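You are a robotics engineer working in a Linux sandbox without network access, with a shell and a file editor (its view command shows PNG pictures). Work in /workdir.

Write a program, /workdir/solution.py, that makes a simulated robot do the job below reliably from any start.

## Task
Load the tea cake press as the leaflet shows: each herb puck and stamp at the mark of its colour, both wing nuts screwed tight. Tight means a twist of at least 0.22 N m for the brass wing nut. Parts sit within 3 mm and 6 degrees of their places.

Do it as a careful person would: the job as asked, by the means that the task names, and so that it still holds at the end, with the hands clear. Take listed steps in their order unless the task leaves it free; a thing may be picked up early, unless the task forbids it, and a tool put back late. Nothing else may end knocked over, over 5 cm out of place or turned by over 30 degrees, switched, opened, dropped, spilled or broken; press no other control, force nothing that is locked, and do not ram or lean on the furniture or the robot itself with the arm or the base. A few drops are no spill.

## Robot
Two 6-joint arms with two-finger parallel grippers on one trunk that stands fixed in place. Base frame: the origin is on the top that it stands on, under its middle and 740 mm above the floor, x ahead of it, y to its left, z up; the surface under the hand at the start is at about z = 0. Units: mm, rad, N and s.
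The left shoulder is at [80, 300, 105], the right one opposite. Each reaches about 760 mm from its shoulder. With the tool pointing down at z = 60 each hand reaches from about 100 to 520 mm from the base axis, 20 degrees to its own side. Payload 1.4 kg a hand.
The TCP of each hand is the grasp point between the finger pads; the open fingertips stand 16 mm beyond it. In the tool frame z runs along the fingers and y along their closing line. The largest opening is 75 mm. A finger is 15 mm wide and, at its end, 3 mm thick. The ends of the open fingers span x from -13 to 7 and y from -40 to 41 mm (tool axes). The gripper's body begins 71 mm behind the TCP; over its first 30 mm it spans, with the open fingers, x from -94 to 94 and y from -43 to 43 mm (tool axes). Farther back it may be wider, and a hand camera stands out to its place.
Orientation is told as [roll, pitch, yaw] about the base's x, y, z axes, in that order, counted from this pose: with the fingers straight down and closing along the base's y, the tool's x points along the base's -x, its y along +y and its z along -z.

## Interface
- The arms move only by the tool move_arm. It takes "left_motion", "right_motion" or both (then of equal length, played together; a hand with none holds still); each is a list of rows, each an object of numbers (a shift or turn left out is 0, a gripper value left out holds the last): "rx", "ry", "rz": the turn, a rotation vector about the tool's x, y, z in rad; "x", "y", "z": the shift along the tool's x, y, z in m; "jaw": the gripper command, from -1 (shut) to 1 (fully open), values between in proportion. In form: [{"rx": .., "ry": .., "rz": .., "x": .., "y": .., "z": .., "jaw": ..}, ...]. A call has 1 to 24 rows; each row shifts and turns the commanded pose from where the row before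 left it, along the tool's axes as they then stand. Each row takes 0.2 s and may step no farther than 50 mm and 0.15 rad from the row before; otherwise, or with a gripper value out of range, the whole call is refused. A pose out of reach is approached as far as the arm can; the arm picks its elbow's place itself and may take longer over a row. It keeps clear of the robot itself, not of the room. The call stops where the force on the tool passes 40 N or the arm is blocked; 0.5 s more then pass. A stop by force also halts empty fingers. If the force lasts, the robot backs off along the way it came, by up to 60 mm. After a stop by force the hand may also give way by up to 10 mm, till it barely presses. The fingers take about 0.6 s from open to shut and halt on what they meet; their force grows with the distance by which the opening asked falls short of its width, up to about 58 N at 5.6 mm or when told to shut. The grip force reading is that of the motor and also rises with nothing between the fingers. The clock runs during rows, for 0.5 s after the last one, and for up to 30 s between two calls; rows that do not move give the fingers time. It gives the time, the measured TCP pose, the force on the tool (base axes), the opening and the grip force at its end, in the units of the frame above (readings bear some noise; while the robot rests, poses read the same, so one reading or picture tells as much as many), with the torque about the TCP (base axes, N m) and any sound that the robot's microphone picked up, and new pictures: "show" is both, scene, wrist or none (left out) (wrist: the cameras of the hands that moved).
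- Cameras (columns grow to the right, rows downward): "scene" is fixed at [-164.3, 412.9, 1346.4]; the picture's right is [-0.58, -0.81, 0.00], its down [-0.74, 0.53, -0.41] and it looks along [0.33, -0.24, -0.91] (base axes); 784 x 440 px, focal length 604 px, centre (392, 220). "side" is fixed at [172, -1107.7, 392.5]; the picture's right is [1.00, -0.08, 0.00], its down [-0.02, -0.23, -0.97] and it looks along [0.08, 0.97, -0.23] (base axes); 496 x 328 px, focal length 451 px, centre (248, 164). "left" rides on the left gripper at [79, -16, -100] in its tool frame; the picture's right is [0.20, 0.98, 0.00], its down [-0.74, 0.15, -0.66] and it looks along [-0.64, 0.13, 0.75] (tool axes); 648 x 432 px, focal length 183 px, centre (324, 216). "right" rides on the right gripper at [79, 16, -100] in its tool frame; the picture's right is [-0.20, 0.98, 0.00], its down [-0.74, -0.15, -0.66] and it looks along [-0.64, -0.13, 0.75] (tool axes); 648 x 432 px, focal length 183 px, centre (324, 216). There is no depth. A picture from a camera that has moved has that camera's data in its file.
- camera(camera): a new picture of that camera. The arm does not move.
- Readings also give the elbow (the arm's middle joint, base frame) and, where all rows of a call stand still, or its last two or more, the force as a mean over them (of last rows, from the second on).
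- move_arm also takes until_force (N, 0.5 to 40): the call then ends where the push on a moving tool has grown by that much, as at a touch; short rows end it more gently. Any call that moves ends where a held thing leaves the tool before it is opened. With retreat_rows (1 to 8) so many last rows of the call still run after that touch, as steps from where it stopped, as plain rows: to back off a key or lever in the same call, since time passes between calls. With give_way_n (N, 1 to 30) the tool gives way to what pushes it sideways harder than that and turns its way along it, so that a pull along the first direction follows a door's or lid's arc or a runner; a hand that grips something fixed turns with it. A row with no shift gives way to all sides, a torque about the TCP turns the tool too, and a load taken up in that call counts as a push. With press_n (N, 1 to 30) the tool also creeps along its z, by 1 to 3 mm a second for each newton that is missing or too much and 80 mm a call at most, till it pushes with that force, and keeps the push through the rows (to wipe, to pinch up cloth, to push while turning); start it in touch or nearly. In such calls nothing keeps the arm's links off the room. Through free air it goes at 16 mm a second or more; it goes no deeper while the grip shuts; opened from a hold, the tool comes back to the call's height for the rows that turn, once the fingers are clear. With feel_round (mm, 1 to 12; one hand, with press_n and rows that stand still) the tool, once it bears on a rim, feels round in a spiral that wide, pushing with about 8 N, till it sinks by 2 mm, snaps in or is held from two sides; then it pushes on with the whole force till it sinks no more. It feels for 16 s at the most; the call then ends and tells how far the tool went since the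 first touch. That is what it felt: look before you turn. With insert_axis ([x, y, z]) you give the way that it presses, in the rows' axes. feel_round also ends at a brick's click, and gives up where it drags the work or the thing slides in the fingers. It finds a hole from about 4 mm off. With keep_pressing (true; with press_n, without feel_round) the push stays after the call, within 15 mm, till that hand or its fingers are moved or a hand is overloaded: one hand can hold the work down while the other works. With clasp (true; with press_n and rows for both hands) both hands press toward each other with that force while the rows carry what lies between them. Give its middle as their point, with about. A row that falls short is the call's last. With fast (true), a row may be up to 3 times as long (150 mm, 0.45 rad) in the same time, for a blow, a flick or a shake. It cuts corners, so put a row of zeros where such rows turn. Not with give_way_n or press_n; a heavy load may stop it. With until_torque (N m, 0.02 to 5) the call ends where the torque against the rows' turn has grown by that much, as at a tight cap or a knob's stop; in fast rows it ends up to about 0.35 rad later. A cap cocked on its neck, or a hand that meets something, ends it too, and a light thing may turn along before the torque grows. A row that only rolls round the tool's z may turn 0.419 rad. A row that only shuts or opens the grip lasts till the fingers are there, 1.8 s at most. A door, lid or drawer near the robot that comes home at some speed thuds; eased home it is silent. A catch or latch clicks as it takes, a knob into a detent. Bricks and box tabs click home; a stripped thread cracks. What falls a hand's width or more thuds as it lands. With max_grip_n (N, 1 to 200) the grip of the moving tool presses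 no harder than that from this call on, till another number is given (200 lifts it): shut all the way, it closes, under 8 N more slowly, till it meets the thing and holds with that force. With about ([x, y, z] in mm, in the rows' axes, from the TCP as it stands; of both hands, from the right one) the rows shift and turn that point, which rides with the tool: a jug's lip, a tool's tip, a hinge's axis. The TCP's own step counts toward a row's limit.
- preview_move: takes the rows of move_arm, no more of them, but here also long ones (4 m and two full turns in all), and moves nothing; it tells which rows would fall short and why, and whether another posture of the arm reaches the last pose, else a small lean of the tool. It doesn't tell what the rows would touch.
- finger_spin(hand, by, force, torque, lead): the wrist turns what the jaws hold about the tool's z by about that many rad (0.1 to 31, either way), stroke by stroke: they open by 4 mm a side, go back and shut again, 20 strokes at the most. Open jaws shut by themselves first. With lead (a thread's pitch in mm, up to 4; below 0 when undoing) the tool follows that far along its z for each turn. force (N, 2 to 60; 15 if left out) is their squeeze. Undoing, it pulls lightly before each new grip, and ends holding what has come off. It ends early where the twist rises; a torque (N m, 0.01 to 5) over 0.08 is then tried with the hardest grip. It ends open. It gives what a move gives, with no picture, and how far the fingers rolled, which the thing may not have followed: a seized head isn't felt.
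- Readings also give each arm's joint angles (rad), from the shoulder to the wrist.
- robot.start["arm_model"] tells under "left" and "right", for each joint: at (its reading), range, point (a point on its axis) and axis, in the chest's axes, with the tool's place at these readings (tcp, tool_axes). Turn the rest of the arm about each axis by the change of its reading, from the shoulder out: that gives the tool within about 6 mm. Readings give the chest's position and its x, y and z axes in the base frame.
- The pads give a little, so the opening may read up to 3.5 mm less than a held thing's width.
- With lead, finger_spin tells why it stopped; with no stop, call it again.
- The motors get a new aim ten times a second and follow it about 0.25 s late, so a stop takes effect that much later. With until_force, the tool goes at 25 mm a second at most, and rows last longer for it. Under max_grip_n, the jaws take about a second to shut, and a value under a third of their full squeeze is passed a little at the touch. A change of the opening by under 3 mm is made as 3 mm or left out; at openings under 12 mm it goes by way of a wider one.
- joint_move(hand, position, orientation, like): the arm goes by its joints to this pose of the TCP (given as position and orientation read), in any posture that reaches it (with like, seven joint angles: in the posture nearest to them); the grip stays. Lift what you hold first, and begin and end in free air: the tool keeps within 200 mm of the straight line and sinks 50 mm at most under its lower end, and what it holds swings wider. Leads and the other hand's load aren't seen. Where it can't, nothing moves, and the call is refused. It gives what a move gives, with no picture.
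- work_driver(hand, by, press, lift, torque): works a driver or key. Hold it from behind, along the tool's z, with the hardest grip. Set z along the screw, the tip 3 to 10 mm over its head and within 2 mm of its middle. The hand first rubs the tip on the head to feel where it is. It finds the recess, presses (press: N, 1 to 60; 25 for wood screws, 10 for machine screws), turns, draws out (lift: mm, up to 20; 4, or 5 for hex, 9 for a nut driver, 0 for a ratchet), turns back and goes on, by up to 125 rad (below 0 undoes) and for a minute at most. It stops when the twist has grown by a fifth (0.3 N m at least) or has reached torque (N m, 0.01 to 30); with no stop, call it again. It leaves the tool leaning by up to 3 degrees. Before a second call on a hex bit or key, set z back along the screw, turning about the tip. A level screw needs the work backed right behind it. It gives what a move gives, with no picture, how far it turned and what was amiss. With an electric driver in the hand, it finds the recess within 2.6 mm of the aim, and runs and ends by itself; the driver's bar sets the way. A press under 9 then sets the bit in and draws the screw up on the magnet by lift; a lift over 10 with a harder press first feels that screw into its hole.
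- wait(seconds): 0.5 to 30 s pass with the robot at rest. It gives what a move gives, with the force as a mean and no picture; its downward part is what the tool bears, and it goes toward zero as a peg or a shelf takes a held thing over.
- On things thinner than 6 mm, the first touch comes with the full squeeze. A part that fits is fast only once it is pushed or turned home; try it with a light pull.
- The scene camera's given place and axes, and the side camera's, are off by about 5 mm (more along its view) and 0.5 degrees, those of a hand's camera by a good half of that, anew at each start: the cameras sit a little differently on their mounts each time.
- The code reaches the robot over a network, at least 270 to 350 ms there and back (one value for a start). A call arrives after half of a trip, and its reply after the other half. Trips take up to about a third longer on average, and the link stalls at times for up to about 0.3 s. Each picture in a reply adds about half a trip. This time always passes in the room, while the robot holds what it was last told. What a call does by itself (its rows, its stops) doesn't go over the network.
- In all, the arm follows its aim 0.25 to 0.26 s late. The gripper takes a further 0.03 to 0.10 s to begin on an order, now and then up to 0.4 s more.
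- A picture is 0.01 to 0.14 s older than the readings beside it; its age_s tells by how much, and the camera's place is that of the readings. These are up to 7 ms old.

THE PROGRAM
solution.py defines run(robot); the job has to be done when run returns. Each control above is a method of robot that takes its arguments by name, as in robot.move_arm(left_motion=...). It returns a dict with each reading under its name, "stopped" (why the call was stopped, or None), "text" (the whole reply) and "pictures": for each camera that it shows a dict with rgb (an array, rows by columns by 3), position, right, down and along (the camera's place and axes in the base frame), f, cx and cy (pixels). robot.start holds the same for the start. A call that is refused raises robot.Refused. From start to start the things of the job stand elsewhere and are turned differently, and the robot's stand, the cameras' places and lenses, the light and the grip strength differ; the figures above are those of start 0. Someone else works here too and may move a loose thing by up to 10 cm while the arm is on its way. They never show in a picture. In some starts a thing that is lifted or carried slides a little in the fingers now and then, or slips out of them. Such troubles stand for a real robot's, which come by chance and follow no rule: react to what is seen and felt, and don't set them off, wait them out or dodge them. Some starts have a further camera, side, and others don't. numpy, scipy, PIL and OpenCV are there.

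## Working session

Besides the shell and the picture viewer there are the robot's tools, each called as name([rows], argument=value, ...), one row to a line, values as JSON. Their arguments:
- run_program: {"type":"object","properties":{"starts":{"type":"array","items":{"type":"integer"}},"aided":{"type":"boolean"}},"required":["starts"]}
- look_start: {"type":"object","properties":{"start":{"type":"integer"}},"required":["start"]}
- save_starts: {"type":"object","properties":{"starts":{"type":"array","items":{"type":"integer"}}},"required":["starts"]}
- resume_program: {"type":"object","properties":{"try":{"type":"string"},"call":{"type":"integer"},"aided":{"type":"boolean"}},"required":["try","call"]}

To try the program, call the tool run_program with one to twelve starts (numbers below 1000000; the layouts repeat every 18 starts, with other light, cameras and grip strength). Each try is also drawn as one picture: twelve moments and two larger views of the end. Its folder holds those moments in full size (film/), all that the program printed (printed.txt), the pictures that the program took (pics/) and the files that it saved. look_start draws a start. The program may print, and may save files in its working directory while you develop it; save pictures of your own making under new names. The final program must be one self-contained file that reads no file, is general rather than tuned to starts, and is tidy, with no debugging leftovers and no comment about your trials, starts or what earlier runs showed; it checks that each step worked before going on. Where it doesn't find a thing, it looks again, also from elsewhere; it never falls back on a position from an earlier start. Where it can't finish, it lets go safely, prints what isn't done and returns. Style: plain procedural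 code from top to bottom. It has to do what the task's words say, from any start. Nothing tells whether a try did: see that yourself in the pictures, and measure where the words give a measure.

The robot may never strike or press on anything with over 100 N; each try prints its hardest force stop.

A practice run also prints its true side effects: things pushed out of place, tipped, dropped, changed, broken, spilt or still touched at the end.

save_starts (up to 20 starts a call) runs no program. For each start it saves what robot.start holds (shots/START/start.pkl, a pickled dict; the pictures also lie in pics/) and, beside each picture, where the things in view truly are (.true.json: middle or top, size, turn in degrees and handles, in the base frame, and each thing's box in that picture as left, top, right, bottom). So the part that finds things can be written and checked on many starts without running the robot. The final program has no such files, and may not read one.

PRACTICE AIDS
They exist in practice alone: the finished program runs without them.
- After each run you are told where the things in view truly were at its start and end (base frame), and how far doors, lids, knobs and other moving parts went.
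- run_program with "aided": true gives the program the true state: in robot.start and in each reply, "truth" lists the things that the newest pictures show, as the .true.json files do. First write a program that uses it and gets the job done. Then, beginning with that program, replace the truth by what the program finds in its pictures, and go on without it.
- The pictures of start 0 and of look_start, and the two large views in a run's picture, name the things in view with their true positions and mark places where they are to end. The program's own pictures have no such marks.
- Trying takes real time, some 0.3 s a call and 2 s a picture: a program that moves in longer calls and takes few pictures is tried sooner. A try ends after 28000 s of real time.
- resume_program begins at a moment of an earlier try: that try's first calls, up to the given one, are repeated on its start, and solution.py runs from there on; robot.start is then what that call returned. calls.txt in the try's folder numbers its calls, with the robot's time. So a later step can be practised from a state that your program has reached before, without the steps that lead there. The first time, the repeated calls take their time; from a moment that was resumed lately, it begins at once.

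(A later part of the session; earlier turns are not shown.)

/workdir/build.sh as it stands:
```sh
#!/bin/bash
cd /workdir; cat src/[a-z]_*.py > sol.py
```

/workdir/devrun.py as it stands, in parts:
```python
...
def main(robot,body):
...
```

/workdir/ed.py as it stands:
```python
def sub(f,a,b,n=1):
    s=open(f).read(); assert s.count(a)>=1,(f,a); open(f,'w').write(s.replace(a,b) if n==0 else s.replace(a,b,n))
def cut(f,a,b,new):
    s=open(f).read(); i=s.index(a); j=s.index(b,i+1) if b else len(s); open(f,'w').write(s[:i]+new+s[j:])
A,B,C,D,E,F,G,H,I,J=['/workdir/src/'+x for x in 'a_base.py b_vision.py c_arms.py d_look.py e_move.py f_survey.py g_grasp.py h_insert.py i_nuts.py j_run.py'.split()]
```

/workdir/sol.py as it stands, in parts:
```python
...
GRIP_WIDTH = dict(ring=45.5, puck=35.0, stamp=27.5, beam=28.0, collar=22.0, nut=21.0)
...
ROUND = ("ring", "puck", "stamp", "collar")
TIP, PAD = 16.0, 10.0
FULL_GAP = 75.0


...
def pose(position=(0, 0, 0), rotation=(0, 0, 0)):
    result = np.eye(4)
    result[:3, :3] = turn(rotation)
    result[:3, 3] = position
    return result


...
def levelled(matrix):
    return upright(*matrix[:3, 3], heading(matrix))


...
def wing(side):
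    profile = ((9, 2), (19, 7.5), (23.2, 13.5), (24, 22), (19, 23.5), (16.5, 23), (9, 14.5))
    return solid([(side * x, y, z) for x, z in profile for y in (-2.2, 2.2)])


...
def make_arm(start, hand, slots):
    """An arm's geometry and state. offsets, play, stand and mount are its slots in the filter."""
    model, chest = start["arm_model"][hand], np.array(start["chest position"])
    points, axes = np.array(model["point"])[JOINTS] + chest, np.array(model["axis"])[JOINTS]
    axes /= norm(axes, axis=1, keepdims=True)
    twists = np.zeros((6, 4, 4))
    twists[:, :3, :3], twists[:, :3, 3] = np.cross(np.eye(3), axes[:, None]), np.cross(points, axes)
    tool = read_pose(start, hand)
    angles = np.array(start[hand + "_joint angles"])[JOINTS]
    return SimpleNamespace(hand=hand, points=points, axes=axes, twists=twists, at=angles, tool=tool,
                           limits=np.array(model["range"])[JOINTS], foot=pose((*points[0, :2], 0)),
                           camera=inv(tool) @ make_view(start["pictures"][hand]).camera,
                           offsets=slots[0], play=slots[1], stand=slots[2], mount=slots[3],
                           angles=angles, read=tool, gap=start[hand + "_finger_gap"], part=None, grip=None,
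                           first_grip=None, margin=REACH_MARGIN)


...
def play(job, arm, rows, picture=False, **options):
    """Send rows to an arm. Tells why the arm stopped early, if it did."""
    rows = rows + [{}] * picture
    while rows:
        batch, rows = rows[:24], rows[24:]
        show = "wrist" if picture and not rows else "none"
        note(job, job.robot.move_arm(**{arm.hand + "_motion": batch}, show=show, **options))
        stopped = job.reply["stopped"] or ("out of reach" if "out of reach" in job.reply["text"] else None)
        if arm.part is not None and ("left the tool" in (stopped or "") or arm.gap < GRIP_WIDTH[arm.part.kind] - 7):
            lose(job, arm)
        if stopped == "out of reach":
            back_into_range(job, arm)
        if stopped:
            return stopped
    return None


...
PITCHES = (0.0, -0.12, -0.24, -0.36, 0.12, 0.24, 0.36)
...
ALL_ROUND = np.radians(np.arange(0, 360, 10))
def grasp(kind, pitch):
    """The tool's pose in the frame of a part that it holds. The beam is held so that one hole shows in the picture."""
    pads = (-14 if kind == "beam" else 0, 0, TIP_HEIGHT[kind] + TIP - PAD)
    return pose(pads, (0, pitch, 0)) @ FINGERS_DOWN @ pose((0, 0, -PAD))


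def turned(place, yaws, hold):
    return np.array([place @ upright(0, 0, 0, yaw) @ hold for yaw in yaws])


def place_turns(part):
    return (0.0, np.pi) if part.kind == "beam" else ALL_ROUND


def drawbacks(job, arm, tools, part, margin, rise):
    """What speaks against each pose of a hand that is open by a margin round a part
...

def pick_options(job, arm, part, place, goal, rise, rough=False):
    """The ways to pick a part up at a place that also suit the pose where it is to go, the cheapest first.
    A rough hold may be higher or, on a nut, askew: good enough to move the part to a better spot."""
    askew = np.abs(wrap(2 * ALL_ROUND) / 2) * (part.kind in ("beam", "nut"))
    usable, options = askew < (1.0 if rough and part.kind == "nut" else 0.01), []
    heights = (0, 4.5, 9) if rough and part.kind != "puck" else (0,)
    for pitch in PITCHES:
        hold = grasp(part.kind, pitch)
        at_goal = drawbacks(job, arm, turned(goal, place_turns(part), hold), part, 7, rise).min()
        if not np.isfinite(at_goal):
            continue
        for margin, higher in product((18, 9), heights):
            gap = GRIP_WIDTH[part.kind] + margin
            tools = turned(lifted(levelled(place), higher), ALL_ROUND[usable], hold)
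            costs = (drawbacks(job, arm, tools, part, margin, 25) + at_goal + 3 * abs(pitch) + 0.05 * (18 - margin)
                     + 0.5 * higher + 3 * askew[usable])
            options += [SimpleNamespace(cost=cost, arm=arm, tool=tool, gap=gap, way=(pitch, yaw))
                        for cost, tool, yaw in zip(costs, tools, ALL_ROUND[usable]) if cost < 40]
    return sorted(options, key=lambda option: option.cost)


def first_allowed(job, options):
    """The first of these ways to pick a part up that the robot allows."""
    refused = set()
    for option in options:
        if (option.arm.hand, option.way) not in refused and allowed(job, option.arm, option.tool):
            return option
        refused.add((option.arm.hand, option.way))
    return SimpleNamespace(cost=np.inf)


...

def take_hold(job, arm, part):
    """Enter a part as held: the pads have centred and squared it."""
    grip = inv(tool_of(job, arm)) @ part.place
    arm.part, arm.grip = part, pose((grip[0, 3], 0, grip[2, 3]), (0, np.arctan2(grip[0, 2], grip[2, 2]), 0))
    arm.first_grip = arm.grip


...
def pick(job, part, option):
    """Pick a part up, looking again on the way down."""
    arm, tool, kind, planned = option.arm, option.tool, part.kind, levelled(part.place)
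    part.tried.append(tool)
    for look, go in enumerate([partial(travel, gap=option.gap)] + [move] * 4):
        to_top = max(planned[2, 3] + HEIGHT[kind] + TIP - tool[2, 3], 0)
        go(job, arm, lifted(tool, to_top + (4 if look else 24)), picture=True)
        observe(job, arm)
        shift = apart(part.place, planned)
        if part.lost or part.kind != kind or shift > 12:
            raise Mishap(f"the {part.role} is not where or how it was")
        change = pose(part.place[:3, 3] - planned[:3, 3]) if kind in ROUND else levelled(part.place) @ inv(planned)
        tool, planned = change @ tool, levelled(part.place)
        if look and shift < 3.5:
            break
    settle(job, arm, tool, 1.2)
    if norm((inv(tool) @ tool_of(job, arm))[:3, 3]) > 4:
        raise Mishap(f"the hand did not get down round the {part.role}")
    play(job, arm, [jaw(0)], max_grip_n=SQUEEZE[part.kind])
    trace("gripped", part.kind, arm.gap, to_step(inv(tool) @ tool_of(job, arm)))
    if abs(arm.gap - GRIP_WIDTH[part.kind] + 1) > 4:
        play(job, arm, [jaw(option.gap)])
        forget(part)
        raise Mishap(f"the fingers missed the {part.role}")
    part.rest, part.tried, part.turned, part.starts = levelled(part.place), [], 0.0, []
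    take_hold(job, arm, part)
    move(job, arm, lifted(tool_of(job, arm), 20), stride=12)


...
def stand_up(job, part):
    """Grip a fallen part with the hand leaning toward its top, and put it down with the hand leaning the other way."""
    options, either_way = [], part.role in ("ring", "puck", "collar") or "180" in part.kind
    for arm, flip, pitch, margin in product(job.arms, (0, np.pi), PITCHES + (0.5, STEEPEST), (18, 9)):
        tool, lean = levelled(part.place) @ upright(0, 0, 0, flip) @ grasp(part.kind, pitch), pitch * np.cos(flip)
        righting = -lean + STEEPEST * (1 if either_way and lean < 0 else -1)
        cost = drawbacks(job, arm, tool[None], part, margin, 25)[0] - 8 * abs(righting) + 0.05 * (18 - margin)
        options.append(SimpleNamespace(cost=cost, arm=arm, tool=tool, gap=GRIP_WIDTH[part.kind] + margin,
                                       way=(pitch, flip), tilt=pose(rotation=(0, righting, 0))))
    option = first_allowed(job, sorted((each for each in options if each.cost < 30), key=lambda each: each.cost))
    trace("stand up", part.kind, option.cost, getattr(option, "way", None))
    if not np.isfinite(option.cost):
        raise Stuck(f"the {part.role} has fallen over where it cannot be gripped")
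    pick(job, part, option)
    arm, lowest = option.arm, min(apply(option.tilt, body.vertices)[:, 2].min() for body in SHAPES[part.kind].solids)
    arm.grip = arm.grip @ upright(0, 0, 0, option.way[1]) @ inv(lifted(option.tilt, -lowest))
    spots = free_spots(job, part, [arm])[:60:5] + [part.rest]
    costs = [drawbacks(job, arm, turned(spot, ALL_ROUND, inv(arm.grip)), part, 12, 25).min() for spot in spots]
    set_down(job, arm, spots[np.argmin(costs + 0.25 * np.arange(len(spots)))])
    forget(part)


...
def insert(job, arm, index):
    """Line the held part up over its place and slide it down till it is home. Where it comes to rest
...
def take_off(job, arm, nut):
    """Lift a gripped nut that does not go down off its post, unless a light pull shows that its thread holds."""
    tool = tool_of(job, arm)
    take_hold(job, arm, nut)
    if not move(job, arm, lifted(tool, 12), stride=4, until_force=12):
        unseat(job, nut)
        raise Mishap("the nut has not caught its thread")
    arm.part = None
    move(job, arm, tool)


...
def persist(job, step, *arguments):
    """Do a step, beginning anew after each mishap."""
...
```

View /workdir/v/a.png

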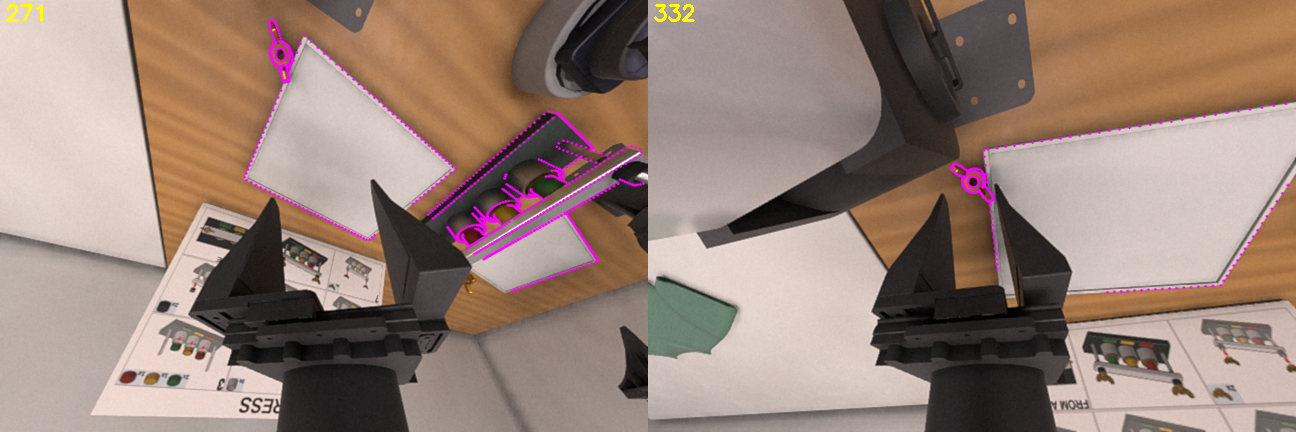

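```bash
cd /workdir && python - <<'P'
from ed import *
cut(G,'def pick_options(','def first_allowed','''def holds(kind, rough):
    """Where the pads may lie on a part: (shift from the usual place, the part's width there, cost).
    A rough hold, higher up or on a nut's wing, is good enough to move the part to a better spot."""
    heights = (0,) if kind == "puck" or not rough else (0, 4.5) if kind == "nut" else (0, 4.5, 9)
    wings = (-18, 18) if kind == "nut" and rough else ()
    return [((0, 0, z), GRIP_WIDTH[kind], 0.5 * z) for z in heights] + [((x, 0, 10), WING_WIDTH, 2.0) for x in wings]


def pick_options(job, arm, part, place, goal, rise, rough=False):
    """The ways to pick a part up at a place that also suit the pose where it is to go, the cheapest first."""
    yaws, options = ALL_ROUND if part.kind in ROUND else (0.0, np.pi), []
    for pitch in PITCHES + (0.5,) * rough:
        usual = grasp(part.kind, pitch)
        at_goal = drawbacks(job, arm, turned(goal, place_turns(part), usual), part, 7, rise).min()
        if not np.isfinite(at_goal):
            continue
        for margin, (shift, width, price) in product((18, 9), holds(part.kind, rough)):
            tools = turned(levelled(place), yaws, pose(shift) @ usual)
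            costs = drawbacks(job, arm, tools, part, margin, 25) + at_goal + 3 * abs(pitch) + 0.05 * (18 - margin)
            options += [SimpleNamespace(cost=cost + price, arm=arm, tool=tool, gap=GRIP_WIDTH[part.kind] + margin,
                                        width=width, way=(pitch, yaw, width, shift[0]))
                        for cost, tool, yaw in zip(costs, tools, yaws) if cost < 40]
    return sorted(options, key=lambda option: option.cost)


''')
sub(G,'way=(pitch, yaw, width, shift[0])','way=(pitch, yaw, shift[0])')
sub(G,'''def take_hold(job, arm, part):
    """Enter a part as held: the pads have centred and squared it."""''','''def take_hold(job, arm, part, width):
    """Enter a part as held where it has this width: the pads have centred and squared it."""''')
sub(G,'    arm.first_grip = arm.grip\n','    arm.first_grip, arm.width = arm.grip, width\n')
sub(G,'    if abs(arm.gap - GRIP_WIDTH[part.kind] + 1) > 4:','    if not max(option.width - 5, 1) < arm.gap < option.width + 3:')
sub(G,'    take_hold(job, arm, part)\n','    take_hold(job, arm, part, option.width)\n')
sub(G,'''gap=GRIP_WIDTH[part.kind] + margin,
                                       way=(pitch, flip), tilt=pose(rotation=(0, righting, 0))))''','''gap=width + margin, width=width,
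                                       way=(pitch, flip), tilt=pose(rotation=(0, righting, 0))))''')
sub(G,'''    options, either_way = [], part.role in ("ring", "puck", "collar") or "180" in part.kind
''','''    options, width = [], GRIP_WIDTH[part.kind]
    either_way = part.role in ("ring", "puck", "collar") or "180" in part.kind
''')
sub(I,'take_hold(job, arm, nut)','take_hold(job, arm, nut, GRIP_WIDTH["nut"])')
sub(E,'arm.gap < GRIP_WIDTH[arm.part.kind] - 7','arm.gap < max(arm.width - 7, 1)')
sub(C,'first_grip=None, margin','first_grip=None, width=None, margin')
sub(A,'FULL_GAP = 75.0\n','FULL_GAP, WING_WIDTH = 75.0, 4.4\n')
sub(A,'for y in (-2.2, 2.2)])','for y in (-WING_WIDTH / 2, WING_WIDTH / 2)])')
P
./build.sh; echo "034_start209 267" > resume.txt; cat > solution.py <<'P'
import sys
sys.path.insert(0,'/workdir')
import devrun,sol
def body(job):
    sol.persist(job,sol.load,'nut',1)
def run(robot): devrun.main(robot,body)
P
sed -n 266,270p runs/034_start209/calls.txt | cut -c1-150
```

```text
266 585.3 s move_arm
267 588.1 s move_arm
268 592.9 s move_arm
269 598.5 s move_arm
270 601.4 s move_arm
```

resume_program(try="034_start209", call=267)

```text
start 209: the program ran to its end; ended at 665 s after 42 calls; force stops 0; side effects: none; picture: runs/035_start209/film.png
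truly, at the start (base frame, mm): press bed middle [171.0, 103.0, 59.0], turned 179.0 degrees; mould ring middle [208.0, 464.0, 25.0], turned -101.0 degrees; hawthorn puck middle [247.0, 287.0, 16.0], turned -101.0 degrees; red stamp middle [286.0, -140.0, 27.0], turned -98.0 degrees; mould ring middle [202.0, 400.0, 25.0], turned 154.0 degrees; chrysanthemum puck middle [278.0, 450.0, 16.0], turned -101.0 degrees; yellow stamp middle [304.0, -202.0, 27.0], turned 108.0 degrees; mould ring middle [177.0, 300.0, 25.0], turned -101.0 degrees; mint puck middle [262.0, 369.0, 16.0], turned -101.0 degrees; green stamp middle [306.0, -44.0, 27.0], turned -18.0 degrees; press beam middle [323.0, 357.0, 15.0], turned -101.0 degrees; black collar middle [156.0, -145.0, 15.0], turned -50.0 degrees; black collar middle [245.0, -234.0, 15.0], turned -67.0 degrees; brass wing nut middle [202.0, -83.0, 20.0], turned -139.0 degrees; brass wing nut middle [144.0, -269.0, 14.0], turned 36.0 degrees; press leaflet middle [503.0, -133.0, 133.0], turned -91.0 degrees
truly, at the end (base frame, mm): press bed middle [171.0, 103.0, 59.0], turned 179.0 degrees; mould ring middle [117.0, 104.0, 35.0], turned -145.0 degrees; hawthorn puck middle [226.0, 103.0, 32.0], turned -93.0 degrees; red stamp middle [226.0, 102.0, 59.0], turned -35.0 degrees; mould ring middle [171.0, 104.0, 35.0], turned -47.0 degrees; chrysanthemum puck middle [171.0, 102.0, 32.0], turned 166.0 degrees; yellow stamp middle [171.0, 104.0, 59.0], turned -96.0 degrees; mould ring middle [226.0, 102.0, 35.0], turned 119.0 degrees; mint puck middle [117.0, 105.0, 32.0], turned 176.0 degrees; green stamp middle [116.0, 104.0, 59.0], turned 40.0 degrees; press beam middle [172.0, 103.0, 85.0], turned 179.0 degrees; black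 collar middle [70.0, 106.0, 99.0], turned 8.0 degrees; black collar middle [274.0, 101.0, 99.0], turned 178.0 degrees; brass wing nut middle [273.0, 101.0, 118.0], turned 47.0 degrees; brass wing nut middle [69.0, 106.0, 126.0], turned -131.0 degrees; stamp board middle [236.0, -134.0, 6.0], turned -98.0 degrees
calls 309 pics 15 real 71 s cpu 8 clock 664.8
```

```bash
cd /workdir && ls && cat final.sh build.sh && cat dev_solution.py && wc -l src/*.py && awk 'length>120' src/*.py
```

```text
__pycache__
bed0.py
bed1.py
build.sh
cal1.py
dev.py
dev_solution.py
devrun.py
e1.py
e2.py
e3.py
ed.py
final.sh
fing.py
fit0.py
geo1.py
geo2.py
geo3.py
geo4.py
io_.py
keep_v1.py
kin.py
mont.py
pics
resume.txt
runs
shots
sol.py
solution.py
src
start0
t_att.py
t_beam.py
t_bedfit.py
t_bias.py
t_carry.py
t_crop.py
t_det.py
t_disc.py
t_disc2.py
t_fall.py
t_first.py
t_held.py
t_hole.py
t_idle.py
t_ins.py
t_lay.py
t_log.py
t_log2.py
t_log3.py
t_model.py
t_moved.py
t_nut.py
t_nut2.py
t_opt.py
t_pickz.py
t_plan.py
t_prev.py
t_probe.py
t_reach.py
t_replay.py
t_turns.py
t_view.py
t_x.py
tr.py
tr.sh
v
x_drop.py
#!/bin/bash
cd /workdir; ./build.sh
python - <<'P'
import re
s=open('sol.py').read()
s=s.replace('def trace(*words):\n    pass\n\n\n','')
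s=re.sub(r'\n *if fit\.quality > 0\.2:\n *trace\(.*','',s)
s=re.sub(r'\n *trace\(.*','',s)
assert not re.search(r'(?<!np\.)trace',s)
compile(s,'s','exec'); open('solution.py','w').write(s)
P
#!/bin/bash
cd /workdir; cat src/[a-z]_*.py > sol.py
import sys
sys.path.insert(0,'/workdir')
import devrun,sol
def run(robot): devrun.main(robot,sol.do_job)
  279 src/a_base.py
  292 src/b_vision.py
  201 src/c_arms.py
  223 src/d_look.py
  203 src/e_move.py
   55 src/f_survey.py
  238 src/g_grasp.py
  168 src/h_insert.py
  176 src/i_nuts.py
   74 src/j_run.py
 1909 total
            trace("candidate", kind, colour, fit.quality, fit.paint, fit.visible, fit.place[:3, 3], free, part is not None)
        trace("nut", fits[-1].match, fits[-1].step, (inv(job.bed.place) @ fits[-1].place)[:3, 3], nut.turned / np.pi, depth_of(nut))
```

```bash
cd /workdir && cat runs/035_start209/trace.txt | cut -c1-220 | head -80
```

```text
268 > move_arm left 18  [188.9 465.2 168.2] F [0.6 1.3 0.7] Mz 0.01 gap 59.50 0.20 
269 > move_arm right 23  [186.8 -60.4 174.6] F [0.3 -0.4 -1.3] Mz 0.02 gap 74.60 0.00 
269 landmark board 0.98 0.71 0.82 [-0.9 0.5 0.6 | -0.0 0.0 0.1]
269 landmark bed 0.75 0.47 9.28 [-0.9 0.2 -1.3 | 0.2 0.0 -0.1]
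270 > move_arm left 4  [201.1 438.4 171.5] F [1.2 0.7 0.8] Mz 0.01 gap 74.50 0.10 
270 landmark board 0.96 0.63 4.82 [-0.4 -0.6 1.8 | -0.2 0.2 0.0]
271 > move_arm right 9  [200.8 -191.4 171.6] F [1.3 1.0 0.5] Mz -0.04 gap 74.60 0.10 
271 landmark board 0.96 0.90 5.15 [-2.1 0.3 0.3 | -0.1 0.2 0.1]
271 candidate nut None 0.59 1.00 1.00 [145.2 -269.4 -1.8] True True
271 plans inf
284 relay [218.0 -60.0 8.0] 6.55
285 > move_arm right 8  [161.8 -254.6 65.8] F [-0.1 0.3 1.4] Mz -0.04 gap 38.60 0.10 
285 landmark board 0.96 0.45 5.03 [-3.1 2.3 -1.0 | 0.5 0.5 0.0]
285 part nut None 0.55 1.00 1.00 [0.2 0.7 0.1 | -0.0 -0.2 1.2]
286 > move_arm right 2  [161.3 -254.4 44.2] F [0.1 -0.9 1.4] Mz 0.01 gap 38.60 0.00 
286 landmark board 0.95 0.46 3.87 [0.1 1.4 -0.5 | 0.2 0.1 0.3]
286 part nut None 0.53 1.00 1.00 [0.2 -0.0 0.3 | -0.3 -0.6 -0.0]
287 > move_arm right 2  [161.9 -253.7 27.5] F [-0.2 -0.1 0.5] Mz -0.01 gap 38.60 0.20 
288 > move_arm right 1 {'max_grip_n': 58} [159.9 -253.7 29.2] F [0.0 -1.4 1.2] Mz -0.05 gap 4.00 58.20 
288 gripped nut 4.00 [2.0 0.8 -0.3 | 0.1 0.8 0.2]
289 > move_arm right 2  [161.6 -253.7 45.4] F [1.3 0.3 -2.6] Mz -0.02 gap 4.00 58.30 
290 > move_arm right 22  [235.0 -70.1 48.8] F [1.5 0.2 0.0] Mz -0.02 gap 3.90 58.00 
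290 landmark board 0.98 0.66 4.92 [1.9 1.9 1.0 | 0.4 -0.4 0.2]
290 landmark bed 0.71 0.27 9.91 [-0.7 -0.0 -0.7 | 0.2 -0.2 -0.1]
290 held nut 0.79 1.00 0.70 [-1.4 -0.3 1.3 | 0.1 -0.4 -0.5]
291 > move_arm right 3 {'until_force': 12} [235.7 -68.3 35.6] F [0.1 0.5 1.6] Mz 0.00 gap 3.90 58.60 
292 > move_arm right 1  [235.2 -67.7 35.0] F [-3.4 -1.7 1.1] Mz 0.03 gap 32.90 0.10 
293 > move_arm right 2  [235.1 -68.0 64.6] F [-1.4 -0.2 -0.8] Mz -0.02 gap 32.90 0.10 
294 > move_arm right 19  [190.3 -462.1 170.0] F [-0.1 -1.2 0.5] Mz -0.02 gap 32.90 0.10 
295 > move_arm left 24  [214.3 -59.2 79.4] F [0.0 -2.2 1.7] Mz -0.02 gap 38.50 0.10 
295 landmark board 0.98 0.80 1.57 [0.0 -1.1 0.1 | -0.2 -0.0 0.2]
295 landmark bed 0.66 0.25 9.31 [-0.8 0.1 -0.3 | -0.1 0.0 -0.1]
295 part nut None 0.65 1.00 1.00 [1.7 0.5 -0.0 | -0.2 -0.2 0.5]
296 > move_arm left 2  [216.1 -61.1 55.2] F [-0.3 0.0 0.6] Mz 0.01 gap 38.50 0.10 
296 landmark board 0.98 0.79 1.13 [-0.0 0.6 -0.2 | 0.0 -0.0 0.0]
296 landmark bed 0.65 0.23 7.97 [-0.7 -0.0 -0.4 | -0.0 0.0 -0.1]
296 part nut None 0.70 1.00 1.00 [0.0 -0.2 -0.0 | -0.5 0.1 -0.2]
297 > move_arm left 2  [216.5 -61.9 29.3] F [1.1 -1.8 -0.1] Mz 0.01 gap 38.50 0.10 
298 > move_arm left 1 {'max_grip_n': 58} [216.2 -61.5 28.8] F [-0.5 0.5 0.9] Mz 0.00 gap 18.50 58.20 
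298 gripped nut 18.50 [-0.1 0.2 1.0 | -0.2 -0.0 -0.2]
299 > move_arm left 2  [216.8 -61.0 46.6] F [0.0 -0.6 -1.2] Mz -0.03 gap 18.50 57.90 
301 > move_arm left 17  [67.0 110.6 154.6] F [0.6 -1.1 0.4] Mz -0.02 gap 18.50 58.40 
301 landmark bed 0.73 0.51 4.04 [1.0 1.8 0.9 | 0.5 -0.1 -0.2]
301 held nut 0.45 0.98 0.64 [-0.3 -0.1 0.3 | -0.1 0.5 0.2]
301 slid nut 0.45 [-0.9 -0.2 0.9 | -0.2 1.0 0.3]
301 ERR [-2.7 0.4 27.2 | 0.1 0.9 0.5]
302 > move_arm left 2  [67.1 107.8 142.1] F [0.5 -2.5 1.0] Mz 0.02 gap 18.50 58.10 
302 landmark bed 0.72 0.51 1.80 [0.3 0.3 0.1 | 0.2 -0.0 0.0]
302 held nut 0.51 0.97 0.64 [-0.3 -0.2 0.3 | -0.1 0.4 0.5]
302 ERR [0.1 0.9 14.7 | 0.3 -0.1 -0.0]
303 > move_arm left 2  [66.3 106.8 142.9] F [-0.2 0.2 -1.3] Mz 0.03 gap 18.50 58.20 
303 landmark bed 0.73 0.48 3.03 [-0.6 -0.2 -0.3 | 0.1 0.0 0.1]
303 held nut 0.48 1.00 0.64 [-0.3 -0.2 0.3 | -0.2 0.4 0.5]
303 slid nut 0.49 [-1.1 -0.3 1.0 | -0.1 1.0 0.6]
303 ERR [1.2 -0.5 15.8 | -0.3 -0.1 -0.1]
304 > move_arm left 2  [66.3 107.8 143.3] F [0.3 2.4 -1.6] Mz -0.02 gap 18.50 58.10 
304 landmark bed 0.73 0.48 1.03 [-0.3 0.5 0.3 | 0.1 0.1 -0.1]
304 held nut 0.48 1.00 0.64 [-0.3 -0.2 0.3 | -0.2 0.4 0.3]
304 slid nut 0.48 [-0.9 -0.2 0.9 | -0.2 0.9 0.5]
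304 ERR [0.1 -0.7 16.0 | -0.3 -0.0 -0.3]
305 > move_arm left 3 {'until_force': 12} [66.0 106.8 135.0] F [0.9 -3.2 3.1] Mz 0.05 gap 18.50 58.00 
305 landmark bed 0.74 0.51 1.86 [0.7 0.0 -0.1 | -0.0 -0.0 -0.2]
305 held nut 0.52 1.00 0.64 [-0.3 -0.1 0.2 | -0.2 0.4 0.3]
305 ERR [1.2 -0.1 7.6 | 0.2 -0.3 0.2]
305 inserted 1.25 -0.93 [0.0 0.0 0.0]
306 > move_arm left 1  [66.1 106.8 134.7] F [0.7 -2.9 9.1] Mz -0.03 gap 18.50 57.80 
307 > move_arm left 6 {'until_torque': 0.25} [67.6 107.2 134.3] F [-0.4 1.6 7.8] Mz 0.05 gap 18.60 58.00 
308 > move_arm left 1  [67.6 107.0 134.7] F [0.1 0.1 -0.7] Mz 0.01 gap 60.20 0.10 
309 > move_arm left 2 {'fast': True} [67.5 109.8 133.6] F [0.0 -0.8 1.6] Mz 0.04 gap 60.20 0.10 
309 landmark bed 0.71 0.27 4.98 [0.4 1.1 -0.9 | 0.0 -0.3 0.2]
309 nut 0.56 [-0.9 -0.4 1.5 | -0.0 0.0 -0.3] [101.8 0.3 114.7] 0.22 0.17
```

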